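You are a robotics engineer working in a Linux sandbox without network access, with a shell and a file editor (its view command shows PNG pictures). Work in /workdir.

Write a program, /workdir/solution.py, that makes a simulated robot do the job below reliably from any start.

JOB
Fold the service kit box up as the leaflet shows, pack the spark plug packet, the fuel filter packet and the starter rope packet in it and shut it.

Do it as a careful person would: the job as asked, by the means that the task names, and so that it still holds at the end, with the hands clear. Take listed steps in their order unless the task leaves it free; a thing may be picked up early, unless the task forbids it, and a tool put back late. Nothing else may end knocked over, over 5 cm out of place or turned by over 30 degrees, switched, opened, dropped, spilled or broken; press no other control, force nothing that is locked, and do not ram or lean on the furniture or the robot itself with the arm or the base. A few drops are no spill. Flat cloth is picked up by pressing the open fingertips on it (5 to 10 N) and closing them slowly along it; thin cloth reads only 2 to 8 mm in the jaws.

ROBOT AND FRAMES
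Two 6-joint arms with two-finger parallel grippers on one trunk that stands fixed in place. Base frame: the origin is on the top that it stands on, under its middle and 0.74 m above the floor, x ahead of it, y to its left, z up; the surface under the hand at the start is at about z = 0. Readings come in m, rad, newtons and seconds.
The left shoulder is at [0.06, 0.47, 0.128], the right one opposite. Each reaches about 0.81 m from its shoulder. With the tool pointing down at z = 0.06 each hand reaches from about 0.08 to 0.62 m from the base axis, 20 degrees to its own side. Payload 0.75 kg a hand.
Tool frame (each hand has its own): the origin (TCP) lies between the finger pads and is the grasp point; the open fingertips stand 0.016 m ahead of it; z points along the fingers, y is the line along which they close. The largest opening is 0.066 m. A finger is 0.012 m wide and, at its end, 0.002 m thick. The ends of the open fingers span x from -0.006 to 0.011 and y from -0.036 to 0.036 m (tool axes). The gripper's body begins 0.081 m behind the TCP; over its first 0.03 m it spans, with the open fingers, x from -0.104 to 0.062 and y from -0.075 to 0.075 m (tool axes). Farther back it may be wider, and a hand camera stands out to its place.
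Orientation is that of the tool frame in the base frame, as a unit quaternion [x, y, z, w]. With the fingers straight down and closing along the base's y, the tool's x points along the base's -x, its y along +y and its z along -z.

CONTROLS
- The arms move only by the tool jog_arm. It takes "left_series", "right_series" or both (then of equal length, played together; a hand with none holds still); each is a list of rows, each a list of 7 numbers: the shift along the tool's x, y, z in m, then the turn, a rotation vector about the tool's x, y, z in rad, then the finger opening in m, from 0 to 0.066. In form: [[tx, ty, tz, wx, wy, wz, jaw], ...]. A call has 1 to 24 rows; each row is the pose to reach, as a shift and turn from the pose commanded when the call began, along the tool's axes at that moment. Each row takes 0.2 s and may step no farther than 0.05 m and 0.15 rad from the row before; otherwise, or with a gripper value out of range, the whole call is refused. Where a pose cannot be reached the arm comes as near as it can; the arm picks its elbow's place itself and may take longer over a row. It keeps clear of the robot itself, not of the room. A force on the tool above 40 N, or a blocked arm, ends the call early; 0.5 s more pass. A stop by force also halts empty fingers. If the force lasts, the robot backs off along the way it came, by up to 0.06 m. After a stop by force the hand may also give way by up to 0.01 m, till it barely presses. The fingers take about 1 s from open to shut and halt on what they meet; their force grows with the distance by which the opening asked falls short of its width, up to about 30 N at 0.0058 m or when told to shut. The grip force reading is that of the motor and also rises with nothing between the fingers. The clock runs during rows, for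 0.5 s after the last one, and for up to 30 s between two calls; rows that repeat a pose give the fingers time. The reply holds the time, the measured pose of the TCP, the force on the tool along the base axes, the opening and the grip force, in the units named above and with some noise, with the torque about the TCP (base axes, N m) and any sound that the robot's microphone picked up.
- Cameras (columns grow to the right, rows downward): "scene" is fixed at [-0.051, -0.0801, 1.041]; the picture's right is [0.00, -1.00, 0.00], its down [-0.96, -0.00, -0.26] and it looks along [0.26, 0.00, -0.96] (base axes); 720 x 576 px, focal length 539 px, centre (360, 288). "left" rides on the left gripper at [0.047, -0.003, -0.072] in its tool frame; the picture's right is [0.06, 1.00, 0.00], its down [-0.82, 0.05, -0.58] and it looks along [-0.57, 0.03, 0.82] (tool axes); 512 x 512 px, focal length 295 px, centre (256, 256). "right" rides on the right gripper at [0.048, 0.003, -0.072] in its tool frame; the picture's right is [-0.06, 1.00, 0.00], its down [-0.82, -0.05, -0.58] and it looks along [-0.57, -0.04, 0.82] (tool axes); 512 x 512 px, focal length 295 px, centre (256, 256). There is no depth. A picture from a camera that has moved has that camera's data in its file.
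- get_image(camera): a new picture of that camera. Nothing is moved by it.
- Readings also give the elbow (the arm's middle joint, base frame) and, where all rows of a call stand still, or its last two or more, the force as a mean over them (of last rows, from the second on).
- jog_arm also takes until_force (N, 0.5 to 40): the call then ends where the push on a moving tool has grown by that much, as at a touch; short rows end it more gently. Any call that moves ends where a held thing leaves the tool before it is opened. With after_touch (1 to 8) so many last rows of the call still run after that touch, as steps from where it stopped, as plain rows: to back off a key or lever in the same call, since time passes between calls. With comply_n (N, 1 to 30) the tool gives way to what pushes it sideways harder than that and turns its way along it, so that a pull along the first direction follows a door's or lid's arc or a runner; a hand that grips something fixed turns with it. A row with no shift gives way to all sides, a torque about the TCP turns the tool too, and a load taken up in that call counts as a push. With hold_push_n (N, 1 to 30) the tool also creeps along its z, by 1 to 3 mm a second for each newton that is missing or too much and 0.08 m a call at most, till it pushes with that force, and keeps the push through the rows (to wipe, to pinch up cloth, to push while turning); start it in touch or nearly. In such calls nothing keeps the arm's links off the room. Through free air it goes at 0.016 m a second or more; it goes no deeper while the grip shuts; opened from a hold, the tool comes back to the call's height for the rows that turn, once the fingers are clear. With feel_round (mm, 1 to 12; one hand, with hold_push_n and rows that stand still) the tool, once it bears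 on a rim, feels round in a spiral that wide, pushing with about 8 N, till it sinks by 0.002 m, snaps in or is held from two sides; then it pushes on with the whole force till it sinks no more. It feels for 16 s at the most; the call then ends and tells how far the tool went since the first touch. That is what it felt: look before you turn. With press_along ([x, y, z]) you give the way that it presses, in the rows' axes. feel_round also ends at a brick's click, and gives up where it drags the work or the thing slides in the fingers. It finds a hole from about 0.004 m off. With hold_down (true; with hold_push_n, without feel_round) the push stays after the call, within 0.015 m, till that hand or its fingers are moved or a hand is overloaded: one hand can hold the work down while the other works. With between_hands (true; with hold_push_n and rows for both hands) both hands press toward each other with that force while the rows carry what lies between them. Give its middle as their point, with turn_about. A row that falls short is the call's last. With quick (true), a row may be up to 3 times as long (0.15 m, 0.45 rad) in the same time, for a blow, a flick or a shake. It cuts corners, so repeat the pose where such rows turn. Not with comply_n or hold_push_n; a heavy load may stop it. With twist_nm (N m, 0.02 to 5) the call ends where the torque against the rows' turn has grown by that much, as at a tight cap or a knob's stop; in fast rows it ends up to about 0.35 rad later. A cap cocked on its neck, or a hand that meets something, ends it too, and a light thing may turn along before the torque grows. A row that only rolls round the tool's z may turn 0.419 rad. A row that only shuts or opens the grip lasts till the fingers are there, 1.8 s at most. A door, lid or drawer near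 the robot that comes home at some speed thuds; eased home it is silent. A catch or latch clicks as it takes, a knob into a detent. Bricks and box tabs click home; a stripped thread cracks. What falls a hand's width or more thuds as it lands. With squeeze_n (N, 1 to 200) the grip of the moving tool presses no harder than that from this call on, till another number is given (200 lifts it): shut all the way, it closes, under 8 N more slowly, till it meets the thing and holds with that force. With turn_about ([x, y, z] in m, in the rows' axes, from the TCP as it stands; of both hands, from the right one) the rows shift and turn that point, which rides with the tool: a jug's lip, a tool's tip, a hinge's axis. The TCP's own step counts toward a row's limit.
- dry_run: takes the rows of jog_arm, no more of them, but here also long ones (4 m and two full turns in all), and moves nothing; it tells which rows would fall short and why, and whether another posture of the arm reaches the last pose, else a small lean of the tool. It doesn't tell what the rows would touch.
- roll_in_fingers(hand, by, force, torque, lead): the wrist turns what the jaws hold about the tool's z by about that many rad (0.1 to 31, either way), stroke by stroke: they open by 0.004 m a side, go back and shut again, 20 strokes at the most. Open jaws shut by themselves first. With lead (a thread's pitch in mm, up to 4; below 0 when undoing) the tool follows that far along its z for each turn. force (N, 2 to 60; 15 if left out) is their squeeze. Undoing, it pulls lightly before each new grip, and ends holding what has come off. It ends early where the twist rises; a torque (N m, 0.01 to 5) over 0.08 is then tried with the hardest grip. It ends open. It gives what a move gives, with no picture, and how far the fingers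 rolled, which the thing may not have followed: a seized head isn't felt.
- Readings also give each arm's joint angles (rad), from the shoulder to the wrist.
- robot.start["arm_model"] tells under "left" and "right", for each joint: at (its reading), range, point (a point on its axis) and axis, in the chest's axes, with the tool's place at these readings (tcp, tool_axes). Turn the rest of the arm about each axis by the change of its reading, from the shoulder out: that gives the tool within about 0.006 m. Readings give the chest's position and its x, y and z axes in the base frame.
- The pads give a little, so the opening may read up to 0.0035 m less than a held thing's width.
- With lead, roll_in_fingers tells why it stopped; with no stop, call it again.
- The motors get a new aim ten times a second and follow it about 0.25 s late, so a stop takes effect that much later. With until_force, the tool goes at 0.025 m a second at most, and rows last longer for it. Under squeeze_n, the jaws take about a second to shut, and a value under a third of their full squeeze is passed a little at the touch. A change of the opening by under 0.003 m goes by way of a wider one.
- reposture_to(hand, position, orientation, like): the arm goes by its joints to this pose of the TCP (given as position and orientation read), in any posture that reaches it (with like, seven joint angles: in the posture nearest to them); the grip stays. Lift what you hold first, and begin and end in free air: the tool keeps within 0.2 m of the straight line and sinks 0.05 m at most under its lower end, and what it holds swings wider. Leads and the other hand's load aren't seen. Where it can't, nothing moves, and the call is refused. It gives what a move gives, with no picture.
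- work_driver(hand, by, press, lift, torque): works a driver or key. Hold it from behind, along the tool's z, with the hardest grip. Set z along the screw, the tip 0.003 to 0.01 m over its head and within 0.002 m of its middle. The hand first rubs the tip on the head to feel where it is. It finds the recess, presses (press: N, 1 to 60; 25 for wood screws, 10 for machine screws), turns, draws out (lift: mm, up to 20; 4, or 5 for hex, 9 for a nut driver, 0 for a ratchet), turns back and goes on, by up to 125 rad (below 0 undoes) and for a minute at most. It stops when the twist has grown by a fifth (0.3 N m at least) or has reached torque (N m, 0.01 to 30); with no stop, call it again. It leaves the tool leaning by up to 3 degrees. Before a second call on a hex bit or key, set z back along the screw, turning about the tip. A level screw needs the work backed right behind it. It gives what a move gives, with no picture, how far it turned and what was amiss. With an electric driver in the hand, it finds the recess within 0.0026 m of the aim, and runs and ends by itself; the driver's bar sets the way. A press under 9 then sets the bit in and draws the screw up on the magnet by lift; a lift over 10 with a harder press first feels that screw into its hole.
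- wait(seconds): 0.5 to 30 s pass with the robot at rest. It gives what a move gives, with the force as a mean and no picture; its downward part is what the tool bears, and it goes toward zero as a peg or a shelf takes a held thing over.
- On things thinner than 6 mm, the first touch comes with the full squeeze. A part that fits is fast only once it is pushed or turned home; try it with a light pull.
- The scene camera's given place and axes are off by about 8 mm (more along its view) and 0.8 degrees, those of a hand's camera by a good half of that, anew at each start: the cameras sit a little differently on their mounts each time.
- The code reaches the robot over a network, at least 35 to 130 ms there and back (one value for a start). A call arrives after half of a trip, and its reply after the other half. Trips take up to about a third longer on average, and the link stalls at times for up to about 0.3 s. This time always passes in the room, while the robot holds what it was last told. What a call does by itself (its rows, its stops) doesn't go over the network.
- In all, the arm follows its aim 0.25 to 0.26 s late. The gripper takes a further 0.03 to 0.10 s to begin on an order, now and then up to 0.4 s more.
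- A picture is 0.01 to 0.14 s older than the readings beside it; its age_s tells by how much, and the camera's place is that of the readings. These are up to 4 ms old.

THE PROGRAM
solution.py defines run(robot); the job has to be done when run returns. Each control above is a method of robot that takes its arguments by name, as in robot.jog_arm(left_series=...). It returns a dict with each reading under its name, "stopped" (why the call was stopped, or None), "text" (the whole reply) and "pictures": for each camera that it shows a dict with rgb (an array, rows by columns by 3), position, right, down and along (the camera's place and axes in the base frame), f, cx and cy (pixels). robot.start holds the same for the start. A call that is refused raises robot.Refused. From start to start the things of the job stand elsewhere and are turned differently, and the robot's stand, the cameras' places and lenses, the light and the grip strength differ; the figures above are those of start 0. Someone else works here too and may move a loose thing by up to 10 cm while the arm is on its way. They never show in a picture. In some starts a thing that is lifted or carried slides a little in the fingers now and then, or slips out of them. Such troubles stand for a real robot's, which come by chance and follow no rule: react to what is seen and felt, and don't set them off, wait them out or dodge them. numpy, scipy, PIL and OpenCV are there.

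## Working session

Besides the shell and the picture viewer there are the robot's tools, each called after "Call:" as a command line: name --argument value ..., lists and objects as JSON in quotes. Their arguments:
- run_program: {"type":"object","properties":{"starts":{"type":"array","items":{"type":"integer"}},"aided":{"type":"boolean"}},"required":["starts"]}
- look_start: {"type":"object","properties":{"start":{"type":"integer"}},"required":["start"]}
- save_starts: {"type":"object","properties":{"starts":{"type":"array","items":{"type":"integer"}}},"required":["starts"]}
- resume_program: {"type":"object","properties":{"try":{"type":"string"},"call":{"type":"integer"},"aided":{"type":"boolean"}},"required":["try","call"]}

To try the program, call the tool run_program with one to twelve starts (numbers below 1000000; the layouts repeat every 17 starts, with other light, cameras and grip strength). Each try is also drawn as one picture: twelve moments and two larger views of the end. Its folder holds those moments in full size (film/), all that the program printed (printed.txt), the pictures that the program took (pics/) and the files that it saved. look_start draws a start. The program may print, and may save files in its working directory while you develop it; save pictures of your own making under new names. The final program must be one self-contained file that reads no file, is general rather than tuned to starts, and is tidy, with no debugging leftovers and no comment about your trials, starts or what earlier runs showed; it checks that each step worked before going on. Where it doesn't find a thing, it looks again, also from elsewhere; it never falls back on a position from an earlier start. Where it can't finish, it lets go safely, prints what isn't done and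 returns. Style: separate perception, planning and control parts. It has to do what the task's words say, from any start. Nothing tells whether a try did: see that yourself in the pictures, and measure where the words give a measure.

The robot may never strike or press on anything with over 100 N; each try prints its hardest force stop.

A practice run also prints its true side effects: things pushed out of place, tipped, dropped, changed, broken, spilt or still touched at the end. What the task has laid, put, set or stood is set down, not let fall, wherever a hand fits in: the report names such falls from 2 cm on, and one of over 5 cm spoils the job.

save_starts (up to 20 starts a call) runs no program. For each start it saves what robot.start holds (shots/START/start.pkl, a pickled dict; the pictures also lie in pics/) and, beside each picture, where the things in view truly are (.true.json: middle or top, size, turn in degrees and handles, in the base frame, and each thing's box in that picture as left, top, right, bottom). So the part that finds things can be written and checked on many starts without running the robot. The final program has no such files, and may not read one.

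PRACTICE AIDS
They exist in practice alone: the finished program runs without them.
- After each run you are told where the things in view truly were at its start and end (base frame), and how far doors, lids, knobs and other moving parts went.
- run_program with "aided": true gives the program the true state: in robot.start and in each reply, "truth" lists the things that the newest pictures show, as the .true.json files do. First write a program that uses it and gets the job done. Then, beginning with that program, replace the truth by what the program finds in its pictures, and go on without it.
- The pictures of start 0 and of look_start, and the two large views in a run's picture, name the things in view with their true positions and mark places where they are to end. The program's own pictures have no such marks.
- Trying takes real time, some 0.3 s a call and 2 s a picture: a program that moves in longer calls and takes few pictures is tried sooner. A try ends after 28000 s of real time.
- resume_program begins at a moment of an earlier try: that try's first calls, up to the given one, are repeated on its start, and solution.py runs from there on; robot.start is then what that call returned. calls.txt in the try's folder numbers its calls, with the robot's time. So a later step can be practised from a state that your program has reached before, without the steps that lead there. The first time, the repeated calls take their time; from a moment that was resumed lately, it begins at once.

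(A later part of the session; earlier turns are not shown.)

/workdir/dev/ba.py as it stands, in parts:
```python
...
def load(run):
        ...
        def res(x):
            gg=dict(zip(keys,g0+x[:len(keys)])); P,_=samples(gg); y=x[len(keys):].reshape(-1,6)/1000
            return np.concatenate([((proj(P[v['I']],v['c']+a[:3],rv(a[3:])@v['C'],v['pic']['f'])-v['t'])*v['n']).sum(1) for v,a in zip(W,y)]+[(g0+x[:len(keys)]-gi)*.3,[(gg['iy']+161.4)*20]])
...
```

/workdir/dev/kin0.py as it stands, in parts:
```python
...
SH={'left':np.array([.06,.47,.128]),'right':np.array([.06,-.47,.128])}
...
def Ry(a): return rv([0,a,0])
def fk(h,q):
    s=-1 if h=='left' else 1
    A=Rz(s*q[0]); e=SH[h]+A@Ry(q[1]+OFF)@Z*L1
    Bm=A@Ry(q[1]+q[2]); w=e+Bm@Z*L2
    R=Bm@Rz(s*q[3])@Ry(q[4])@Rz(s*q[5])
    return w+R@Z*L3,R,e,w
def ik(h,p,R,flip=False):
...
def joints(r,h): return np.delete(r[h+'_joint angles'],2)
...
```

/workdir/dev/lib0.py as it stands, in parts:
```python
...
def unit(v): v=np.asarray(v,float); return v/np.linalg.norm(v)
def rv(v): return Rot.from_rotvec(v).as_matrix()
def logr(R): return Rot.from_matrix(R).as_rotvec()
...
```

```bash
cd /workdir/dev; cat > cal.py <<'E'
from ba import *
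V,g=pickle.load(open('ba.pkl','rb'))
def axes(h,q):
    s=-1 if h=='left' else 1
    p,R,e,w=fk(h,q); A=Rz(s*q[0]); Bm=A@Ry(q[1]+q[2])
    return np.array([s*Z,A[:,1],A[:,1],s*Bm[:,2],(Bm@Rz(s*q[3]))[:,1],s*R[:,2]]),np.array([SH[h],SH[h],e,w,w,w])
def grav(h,q):
    p,R,e,w=fk(h,q); ax,pt=axes(h,q)
    M=[(.8,(SH[h]+e)/2+.15*(e-SH[h]),1),(.75,e+(w-e)*.6,2),(.65,w+R@[-.01,0,.085],5)]
    return np.array([sum(np.cross(c-pt[j],[0,0,-9.81*m])@ax[j] for m,c,l in M if l>=j) for j in range(6)])
for run in('005_start4','005_start10','005_start6'):
  for h in('right','left'):
    W=[v for v in V if v['run']==run and v['h']==h and np.median(abs(v['r']))<.3]
    rows=[];ys=[]
    for v in W:
        r=v['d']['last']; q=joints(r,h); tcp=np.array(r[h+'_position']); R=Rot.from_quat(r[h+'_orientation']).as_matrix()
        dR=v['B']@v['C']@v['C0'].T@v['B'].T; cam=v['B']@(v['c']-[0,.0022,0])+v['o']; d=cam+dR@(tcp-v['pic']['position'])-tcp
        ax,pt=axes(h,q); J=np.vstack([np.cross(ax,tcp-pt).T,ax.T])
        I=np.eye(3); Jb=np.block([[I,np.cross(I,tcp-SH[h]).T],[0*I,I]]); Jc=np.block([[R,np.cross(R.T,tcp-v['pic']['position']).T],[0*I,R]])
        tau=grav(h,q); qc=ik(h,*v['d']['cmd'][h]); e=qc-q
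        rows.append(np.hstack([J,Jb,Jc,J*tau,J*np.tanh(tau/.1),J*e])); ys.append(np.r_[d,logr(dR)])
    wt=np.r_[[1/.0005]*3,[1/.002]*3]
    A=np.vstack([r*wt[:,None] for r in rows]); y=np.concatenate([a*wt for a in ys])
    print(run,h)
    for name,sd in dict(j=[.04]*6+[.002,.002,1e-6,1e-6,1e-6,.006]+[.005]*3+[.008]*3+[1e-6]*18,jb=[.04]*6+[.008]*3+[.02]*3+[.005]*3+[.008]*3+[1e-6]*18,jbg=[.04]*6+[.008]*3+[.02]*3+[.005]*3+[.008]*3+[.02]*6+[.005]*6+[1e-6]*6,all=[.04]*6+[.008]*3+[.02]*3+[.005]*3+[.008]*3+[.02]*6+[.005]*6+[.5]*6).items():
        sd=np.array(sd); x=np.linalg.solve(A.T@A+np.diag(sd**-2),A.T@y); res=((y-A@x).reshape(-1,6)/wt)
        print('  ',name,'rms mm',(res[:,:3].std(0)*1e3).round(1),'deg',np.degrees(res[:,3:].std(0)).round(2))
        if name in('jb','all'): print('      j',np.degrees(x[:6]).round(1),'b',(x[6:9]*1e3).round(1),np.degrees(x[9:12]).round(1),'c',(x[12:15]*1e3).round(1),np.degrees(x[15:18]).round(1),*(['g',np.degrees(x[19:23]).round(2),'bl',np.degrees(x[25:29]).round(2),'e',x[30:].round(2)] if name=='all' else []))
E
python3 cal.py
```

```text
005_start4 right
   j rms mm [0.4 0.4 0.4] deg [0.06 0.04 0.06]
   jb rms mm [0.1 0.2 0.2] deg [0.04 0.04 0.05]
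      j [ 0.7  0.4 -0.3 -1.3  1.4 -2.5] b [ 6.3 -0.3 -0.4] [-0.1 -0.3  0.2] c [ 2.4 -0.6 -4.5] [-0.1  0.  -0.1]
   jbg rms mm [0.1 0.2 0.2] deg [0.04 0.04 0.04]
   all rms mm [0.1 0.2 0.2] deg [0.04 0.04 0.04]
      j [ 0.7  0.5 -0.2 -1.3  1.4 -2.5] b [ 5.9 -0.4 -0.4] [-0.1 -0.4  0.2] c [ 2.4 -0.6 -4.5] [-0.   0.  -0.1] g [-0.01 -0.05 -0.16  0.  ] bl [ 0.01 -0.    0.04 -0.04] e [-0.02  0.01  0.03  0.03  0.05 -0.  ]
005_start4 left
   j rms mm [0.1 0.2 0.2] deg [0.05 0.06 0.04]
   jb rms mm [0.1 0.2 0.2] deg [0.03 0.04 0.04]
      j [-1.  -0.  -0.1  2.  -1.3 -1.8] b [-10.2   1.3   0.1] [-0.1  0.   0.2] c [-1.3  2.1 -1.4] [-0.  -0.5  0.1]
   jbg rms mm [0.1 0.2 0.2] deg [0.03 0.04 0.03]
   all rms mm [0.1 0.2 0.1] deg [0.02 0.03 0.03]
      j [-1.   0.2  0.2  2.  -1.3 -1.8] b [-10.4   1.2   0.3] [-0.3 -0.   0.2] c [-1.4  2.1 -1.2] [-0.  -0.5  0.1] g [-0.   -0.1  -0.19 -0.  ] bl [0.   0.   0.05 0.05] e [-0.    0.01  0.02 -0.06  0.08  0.01]
005_start10 right
   j rms mm [0.2 0.3 0.3] deg [0.05 0.05 0.04]
   jb rms mm [0.2 0.2 0.2] deg [0.05 0.04 0.04]
      j [ 0.2  0.3 -0.1 -0.6 -0.2 -2.6] b [-0.5 -0.   0.9] [-0.1 -0.2  0.1] c [ 2.  -2.7 -1.2] [-0.3 -0.  -0.1]
   jbg rms mm [0.2 0.2 0.2] deg [0.05 0.04 0.04]
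   all rms mm [0.2 0.2 0.2] deg [0.05 0.04 0.03]
      j [ 0.2  0.3  0.3 -0.7 -0.2 -2.6] b [-0.6 -0.1  0.9] [-0.1 -0.1  0.1] c [ 2.  -2.7 -1.2] [-0.3 -0.  -0.1] g [-0.02 -0.16  0.    0.04] bl [ 0.01  0.01 -0.01 -0.01] e [ 0.07  0.   -0.01  0.01 -0.04 -0.01]
005_start10 left
   j rms mm [0.3 0.9 0.7] deg [0.09 0.1  0.15]
   jb rms mm [0.3 0.8 0.6] deg [0.05 0.08 0.15]
      j [ 0.9  0.  -0.4 -2.5 -4.4  1.7] b [-15.5   0.4  -3.2] [ 0.4 -0.1 -0.2] c [ 0.9 -4.  -4.5] [-0.2  0.2 -0.1]
   jbg rms mm [0.4 0.7 0.4] deg [0.05 0.09 0.15]
   all rms mm [0.3 0.7 0.4] deg [0.05 0.1  0.14]
      j [ 0.9 -0.9 -0.4 -2.5 -4.3  1.7] b [-15.   -0.7  -4.2] [-0.2 -0.2 -0.2] c [ 0.9 -3.9 -3.9] [-0.2  0.1 -0.1] g [ 0.13  0.16  1.04 -0.28] bl [-0.01 -0.01 -0.07 -0.07] e [ 0.12 -0.03 -0.06  0.06 -0.07  0.21]
005_start6 right
   j rms mm [0.2 0.3 0.3] deg [0.07 0.07 0.08]
   jb rms mm [0.2 0.2 0.3] deg [0.07 0.07 0.08]
      j [ 0.1  0.2 -0.   0.2  0.8  2.1] b [ 3.  -0.1  0.7] [-0.  -0.2  0. ] c [ 4.9 -6.3 10. ] [-0.1  0.2  0.1]
   jbg rms mm [0.2 0.2 0.3] deg [0.05 0.06 0.07]
   all rms mm [0.2 0.2 0.3] deg [0.05 0.06 0.06]
      j [0.  0.5 0.  0.3 0.7 2.1] b [ 2.8 -0.5  1.4] [ 0.  -0.3  0. ] c [ 4.9 -6.3 10.3] [-0.   0.2  0.1] g [-0.03 -0.04  0.19 -0.05] bl [ 0.01  0.    0.04 -0.01] e [-0.    0.    0.03 -0.01 -0.01  0.1 ]
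005_start6 left
   j rms mm [0.2 0.2 0.5] deg [0.11 0.21 0.06]
   jb rms mm [0.2 0.3 0.5] deg [0.1  0.19 0.07]
      j [ 0.5 -0.5 -0.2 -2.9 -0.8 -0.6] b [-5.9 -4.  -0.1] [ 0.8  0.1 -0.1] c [-4.4  0.1 -1.7] [-0.5 -0.1  0. ]
   jbg rms mm [0.2 0.3 0.4] deg [0.08 0.18 0.07]
   all rms mm [0.2 0.3 0.4] deg [0.07 0.18 0.06]
      j [ 0.5  0.2  1.2 -2.9 -0.8 -0.5] b [-5.3 -3.4  0.6] [ 0.3 -0.  -0.1] c [-4.5  0.2 -0.6] [-0.5 -0.2  0. ] g [-0.01 -0.43  0.43  0.45] bl [ 0.    0.02  0.06 -0.03] e [ 0.05  0.05  0.06 -0.01 -0.21 -0.03]
```

```bash
cd /workdir/dev
cat > fr.py <<'E'
from ba import *
exec(open('cal.py').read().split("for run in")[0].split("'rb'))")[1])
V,g=pickle.load(open('ba.pkl','rb'))
for run in('005_start4','005_start10','005_start6'):
  for h in('right','left'):
    W=[v for v in V if v['run']==run and v['h']==h]
    Q=np.array([joints(v['d']['last'],h) for v in W]); C=np.array([ik(h,*v['d']['cmd'][h]) for v in W]); T=np.array([grav(h,q) for q in Q])
    E=(C-Q)[1:]*1e3; D=np.diff(C,axis=0); T=T[1:]
    if run=='005_start4':
        for e,d,t in zip(E,D,T): print(e.round(0),d.round(2),t[1:5].round(2))
    out=[]
    for j in range(6):
        m=abs(D[:,j])>.04; A=np.c_[np.sign(D[:,j]),T[:,j]*(j in(1,2,3,4))][m]; x=np.linalg.lstsq(A,E[m,j],rcond=None)[0]; out.append('%.1f/%.1f(%.1f)'%(*x,(E[m,j]-A@x).std()))
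    print(run,h,*out)
E
python3 fr.py
```

```text
[ -5.  -5. -10.   4.   2.  -9.] [-0.02  0.04 -0.07 -0.    0.04 -2.41] [ 5.28  3.14 -0.05 -0.01]
[ -1. -36.   4.   3.  -7.   4.] [-0.18 -0.08  0.26  0.06 -0.14  0.78] [ 4.83  2.94 -0.06  0.  ]
[  2.  -5. -15.   1.   8.  -3.] [ 0.35  0.52 -0.9   0.02  0.56 -0.75] [ 7.32  3.12 -0.09 -0.12]
[  2. -33.   2.  -3.  -3.  12.] [ 0.01 -0.56  1.12  0.07 -1.1   4.04] [ 4.41  2.77 -0.    0.11]
[ -3. -31.   3.  11.   2.  -8.] [-0.35 -0.05  0.07  0.66  0.02 -0.93] [ 4.16  2.8  -0.15  0.05]
[ 1. -7. -9. -4. -1. -4.] [ 0.55  0.27 -0.32 -1.46  0.21 -2.33] [5.57 2.87 0.18 0.04]
[ -2.  -4. -15.   3.   7.  -8.] [-0.21  0.19 -0.49  0.69  0.42 -0.92] [ 6.72  3.11 -0.07 -0.01]
[  1. -39. -18.   1.  10.   4.] [ 0.08 -0.05 -0.05  0.04  0.46  2.52] [ 6.54  3.    0.02 -0.17]
[ -1. -41.   3.  -4.  -8.   1.] [-0.27 -0.17  0.1  -0.05 -0.24 -0.18] [5.93 3.22 0.03 0.01]
[  1. -33.  -1.   4.   1.  -5.] [ 0.04 -0.12  0.44  0.05 -0.55 -2.51] [ 5.03  3.01 -0.08  0.07]
[ -1. -31. -14.   1.   9.   4.] [-0.06 -0.1  -0.07  0.02  0.5   2.59] [ 4.53  3.08  0.   -0.04]
005_start4 right 1.6/0.0(0.7) 17.3/-3.5(2.3) 7.7/-1.8(2.4) 0.1/-43.3(2.6) 3.7/-25.3(3.6) 5.5/0.0(3.2)
[ 2. -8. -8. -1. -2.  6.] [ 0.17  0.53 -0.88 -0.24  0.69  1.79] [ 7.49  3.24 -0.02  0.05]
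[ -3. -46.   4.  14.  -4.  -9.] [-0.09 -0.2   0.74  0.63 -0.75 -1.22] [ 6.74  3.15 -0.29  0.05]
[  1. -11.  -7.  -3.  -5.   6.] [ 0.27  0.29 -0.64 -0.89  0.36  1.11] [7.99 3.39 0.11 0.15]
[ -3. -53.  -8.   5.  -1.  -1.] [-0.24 -0.06 -0.1   0.47  0.23  0.61] [ 7.85  3.32 -0.09  0.1 ]
[  1. -43.  -1.   2.  -2.  -9.] [ 0.14 -0.33  0.83 -0.11 -0.88 -2.42] [ 6.33  3.24 -0.08  0.21]
[  3.  -4. -21.  -3.   8.   2.] [ 0.07  0.54 -1.08 -0.1   1.07  1.23] [ 8.26  3.2  -0.05  0.02]
[ -3. -47.  -4.   6.   3.  -4.] [-0.07 -0.22  0.27  0.02 -0.11 -0.85] [ 7.68  3.21 -0.07 -0.01]
[ 3. -9. -9.  0. -3.  9.] [ 0.11  0.2  -0.14  0.02 -0.13  4.1 ] [8.25 3.23 0.03 0.01]
[ -2. -47.  -2.  -2.   0.  -4.] [-0.11 -0.3   0.54 -0.03 -0.11 -2.44] [ 7.31  3.22 -0.01  0.04]
[ -3.  -6. -17.   1.   4.  -4.] [-0.    0.14 -0.32 -0.1   0.13 -1.8 ] [ 7.71  3.23 -0.   -0.  ]
[  1.  -5. -21.  -0.   9.   7.] [ 0.    0.06 -0.27  0.31  0.2   4.25] [ 7.82  3.13 -0.06 -0.02]
005_start4 left 2.4/0.0(0.6) 21.4/-3.6(2.4) 6.0/-2.1(5.0) 0.8/-37.8(2.4) 1.7/-17.4(3.7) 5.2/0.0(3.0)
005_start10 right 2.9/0.0(1.5) 16.5/-3.8(1.5) 8.0/-1.9(1.4) 3.5/-3.0(1.5) 4.0/-16.1(1.8) 2.6/0.0(2.8)
005_start10 left 2.4/0.0(0.8) 18.2/-3.4(4.5) 4.6/-1.5(3.5) 1.7/-9.8(1.8) 1.7/-8.4(2.9) 3.4/0.0(3.1)
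005_start6 right 2.5/0.0(1.7) 16.9/-3.6(2.4) 7.1/-1.9(1.9) 1.5/-25.7(1.3) 2.5/-10.5(2.3) 4.5/0.0(2.9)
005_start6 left 2.3/0.0(1.0) 17.9/-3.6(4.0) 5.8/-1.7(5.4) 1.9/-7.8(2.3) 2.4/-16.4(3.4) 2.4/0.0(2.8)
```

```bash
cd /workdir/dev
cat > fing.py <<'E'
from ba import *
V,g=pickle.load(open('ba.pkl','rb'))
ims=[]
for run in('005_start4','005_start6'):
  for h in('right','left'):
    W=[v for v in V if v['run']==run and v['h']==h]
    m=np.mean([v['pic']['rgb'].astype('f4') for v in W],0)
    ims.append(cv2.resize(m[150:290,90:430,::-1],None,fx=2,fy=2,interpolation=cv2.INTER_CUBIC).clip(0,255).astype('u1'))
    v=W[0];r=v['d']['last'];R=Rot.from_quat(r[h+'_orientation']).as_matrix();p=v['pic']
    print(h,p['f'],R.T@(p['position']-r[h+'_position']),R.T@p['along'],R.T@p['right'])
cv2.imwrite('/workdir/v/m.png',np.vstack([np.hstack(ims[:2]),np.hstack(ims[2:])]))
for i in range(0,17,2):
    r=pickle.load(open(f'/workdir/shots/{i}/start.pkl','rb'))
    for h in('left',):
        R=Rot.from_quat(r[h+'_orientation']).as_matrix();p=r['pictures'][h]
        print(i,h,p['f'],p['rgb'].shape,R.T@(p['position']-r[h+'_position']),R.T@p['along'],R.T@p['right'])
E
python3 fing.py
```

```text
right 295.1 [ 0.0471  0.0028 -0.0715] [-0.5735 -0.0332  0.8185] [-0.0597  0.9983 -0.0012]
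left 295.1 [ 0.0479 -0.0023 -0.0717] [-0.5747  0.0326  0.8177] [0.06   0.9982 0.0023]
right 295.1 [ 0.0471  0.0033 -0.0714] [-0.5738 -0.0343  0.8183] [-0.0588  0.9982  0.0007]
left 295.1 [ 0.0481 -0.0023 -0.0716] [-0.5755  0.0345  0.817 ] [0.0623 0.9981 0.0017]
0 left 295.1 (512, 512, 3) [ 0.0465 -0.0032 -0.0721] [-0.5728  0.034   0.8189] [0.0601 0.9982 0.0007]
2 left 295.1 (512, 512, 3) [ 0.0474 -0.0024 -0.0719] [-0.5733  0.0336  0.8187] [0.0594 0.9982 0.0007]
4 left 295.1 (512, 512, 3) [ 0.0472 -0.0028 -0.0717] [-0.5727  0.0348  0.8191] [ 0.059   0.9983 -0.0011]
6 left 295.1 (512, 512, 3) [ 0.048  -0.0032 -0.0723] [-0.5737  0.0362  0.8182] [ 0.0614  0.9981 -0.001 ]
8 left 295.1 (512, 512, 3) [ 0.0472 -0.0024 -0.0721] [-0.5752  0.0347  0.8173] [ 0.0596  0.9982 -0.0004]
10 left 295.1 (512, 512, 3) [ 0.0473 -0.0033 -0.0719] [-0.5739  0.0354  0.8182] [ 0.0611  0.9981 -0.0003]
12 left 295.1 (512, 512, 3) [ 0.0471 -0.0024 -0.0717] [-0.5749  0.0354  0.8175] [ 0.0594  0.9982 -0.0013]
14 left 295.1 (512, 512, 3) [ 0.0481 -0.0027 -0.0717] [-0.5766  0.034   0.8163] [ 0.0587  0.9983 -0.0002]
16 left 295.1 (512, 512, 3) [ 0.0474 -0.0037 -0.0717] [-0.5743  0.0346  0.8179] [ 0.06    0.9983 -0.0002]
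```

View /workdir/v/m.png

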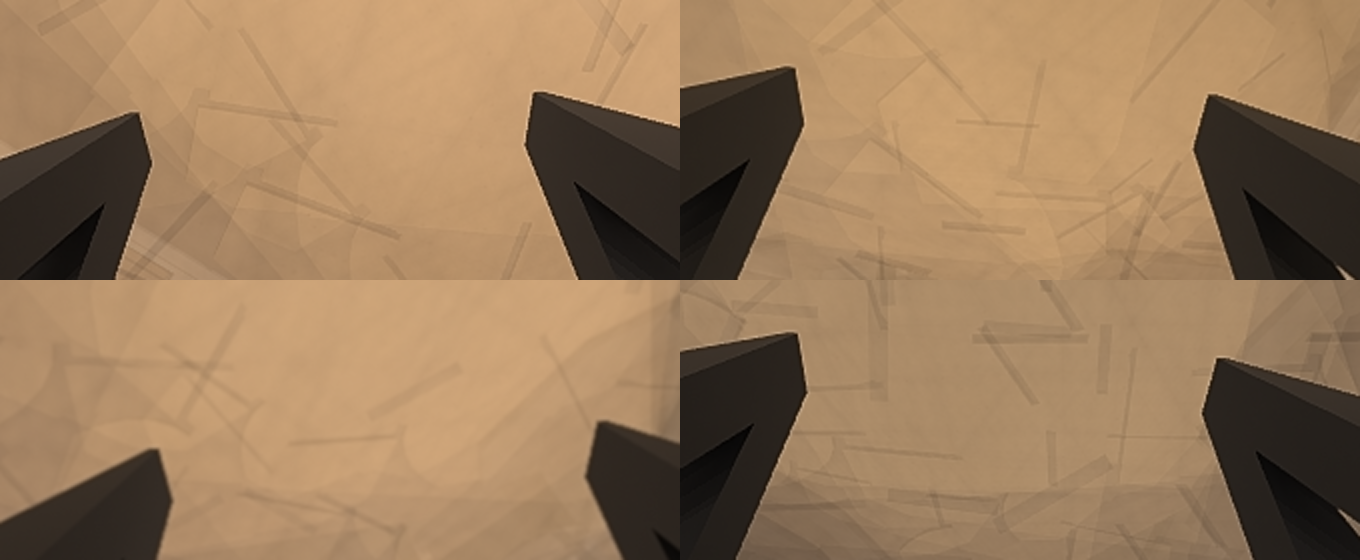

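```bash
cd /workdir/dev; cat > f2.py <<'E'
from lib0 import *
def mount(s):
    a=unit([-.574,s*.0345,.818]); r=unit([s*.06,.9982,0]); r=unit(r-a*(r@a)); return np.array([.0474,-s*.003,-.0718]),np.column_stack([r,np.cross(a,r),a])
D=[(-1,[2.4,-.6,-4.5],[-.1,0,-.1],[(159,206),(166,231.5),(148,290),(90,229.5)],[(356.5,196),(352.5,222.5),(379.5,290),(430,213.5)]),
(1,[-1.3,2.1,-1.4],[0,-.5,.1],[(147.5,183.5),(152,212),(118.5,290),(90,194.5)],[(355,197),(346.5,225),(367.5,290),(430,221.5)]),
(-1,[4.9,-6.3,10],[-.1,.2,.1],[(169,234.5),(176,260),(168.5,290),(90,271)],[(389.5,220.5),(383,247.5),(402,290),(430,233)]),
(1,[-4.4,.1,-1.7],[-.5,-.1,0],[(148.5,176),(153.5,206),(119,290),(90,185.5)],[(358.5,189),(351,216),(373.5,290),(430,208)])]
for s,c,r,A,B in D:
    p,C=mount(s); p=p+np.array(c)/1e3; C=rv(np.radians(r))@C
    for y,L in((-.033,A),(.033,B)):
        o=[]
        for k,(u,v) in enumerate(L):
            d=C@[(u-.5-256)/295.1,(v-.5-256)/295.1,1]; 
            if k<3: o.append((p+d*(y-p[1])/d[1])*1e3)
            else:
                n=np.array([0,np.sign(y),.36]); o.append((p+d*((.035+.36*.016)-n@p)/(n@d))*1e3)
        print(np.round(o,1).tolist())
E
python3 f2.py
```

```text
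[[8.2, -33.0, 15.5], [-1.8, -33.0, 15.6], [-6.7, -33.0, -10.4], [13.4, -43.7, -8.2]]
[[8.5, 33.0, 14.2], [-1.4, 33.0, 14.4], [-6.1, 33.0, -15.5], [13.5, 44.1, -9.4]]
[[8.9, -33.0, 15.3], [-0.9, -33.0, 15.2], [-6.5, -33.0, -17.2], [12.6, -41.7, -2.6]]
[[8.3, 33.0, 15.1], [-2.5, 33.0, 15.9], [-7.2, 33.0, -12.1], [13.2, 43.9, -8.8]]
[[7.5, -33.0, 16.8], [-2.3, -33.0, 16.9], [-4.5, -33.0, 4.7], [13.4, -43.8, -8.3]]
[[9.4, 33.0, 14.7], [-0.3, 33.0, 15.0], [-3.5, 33.0, -1.2], [10.9, 39.2, 4.3]]
[[9.4, -33.0, 14.1], [-0.8, -33.0, 14.5], [-7.1, -33.0, -19.2], [12.7, -41.9, -3.1]]
[[7.9, 33.0, 16.7], [-1.9, 33.0, 16.8], [-9.3, 33.0, -12.8], [12.9, 43.1, -6.4]]
```

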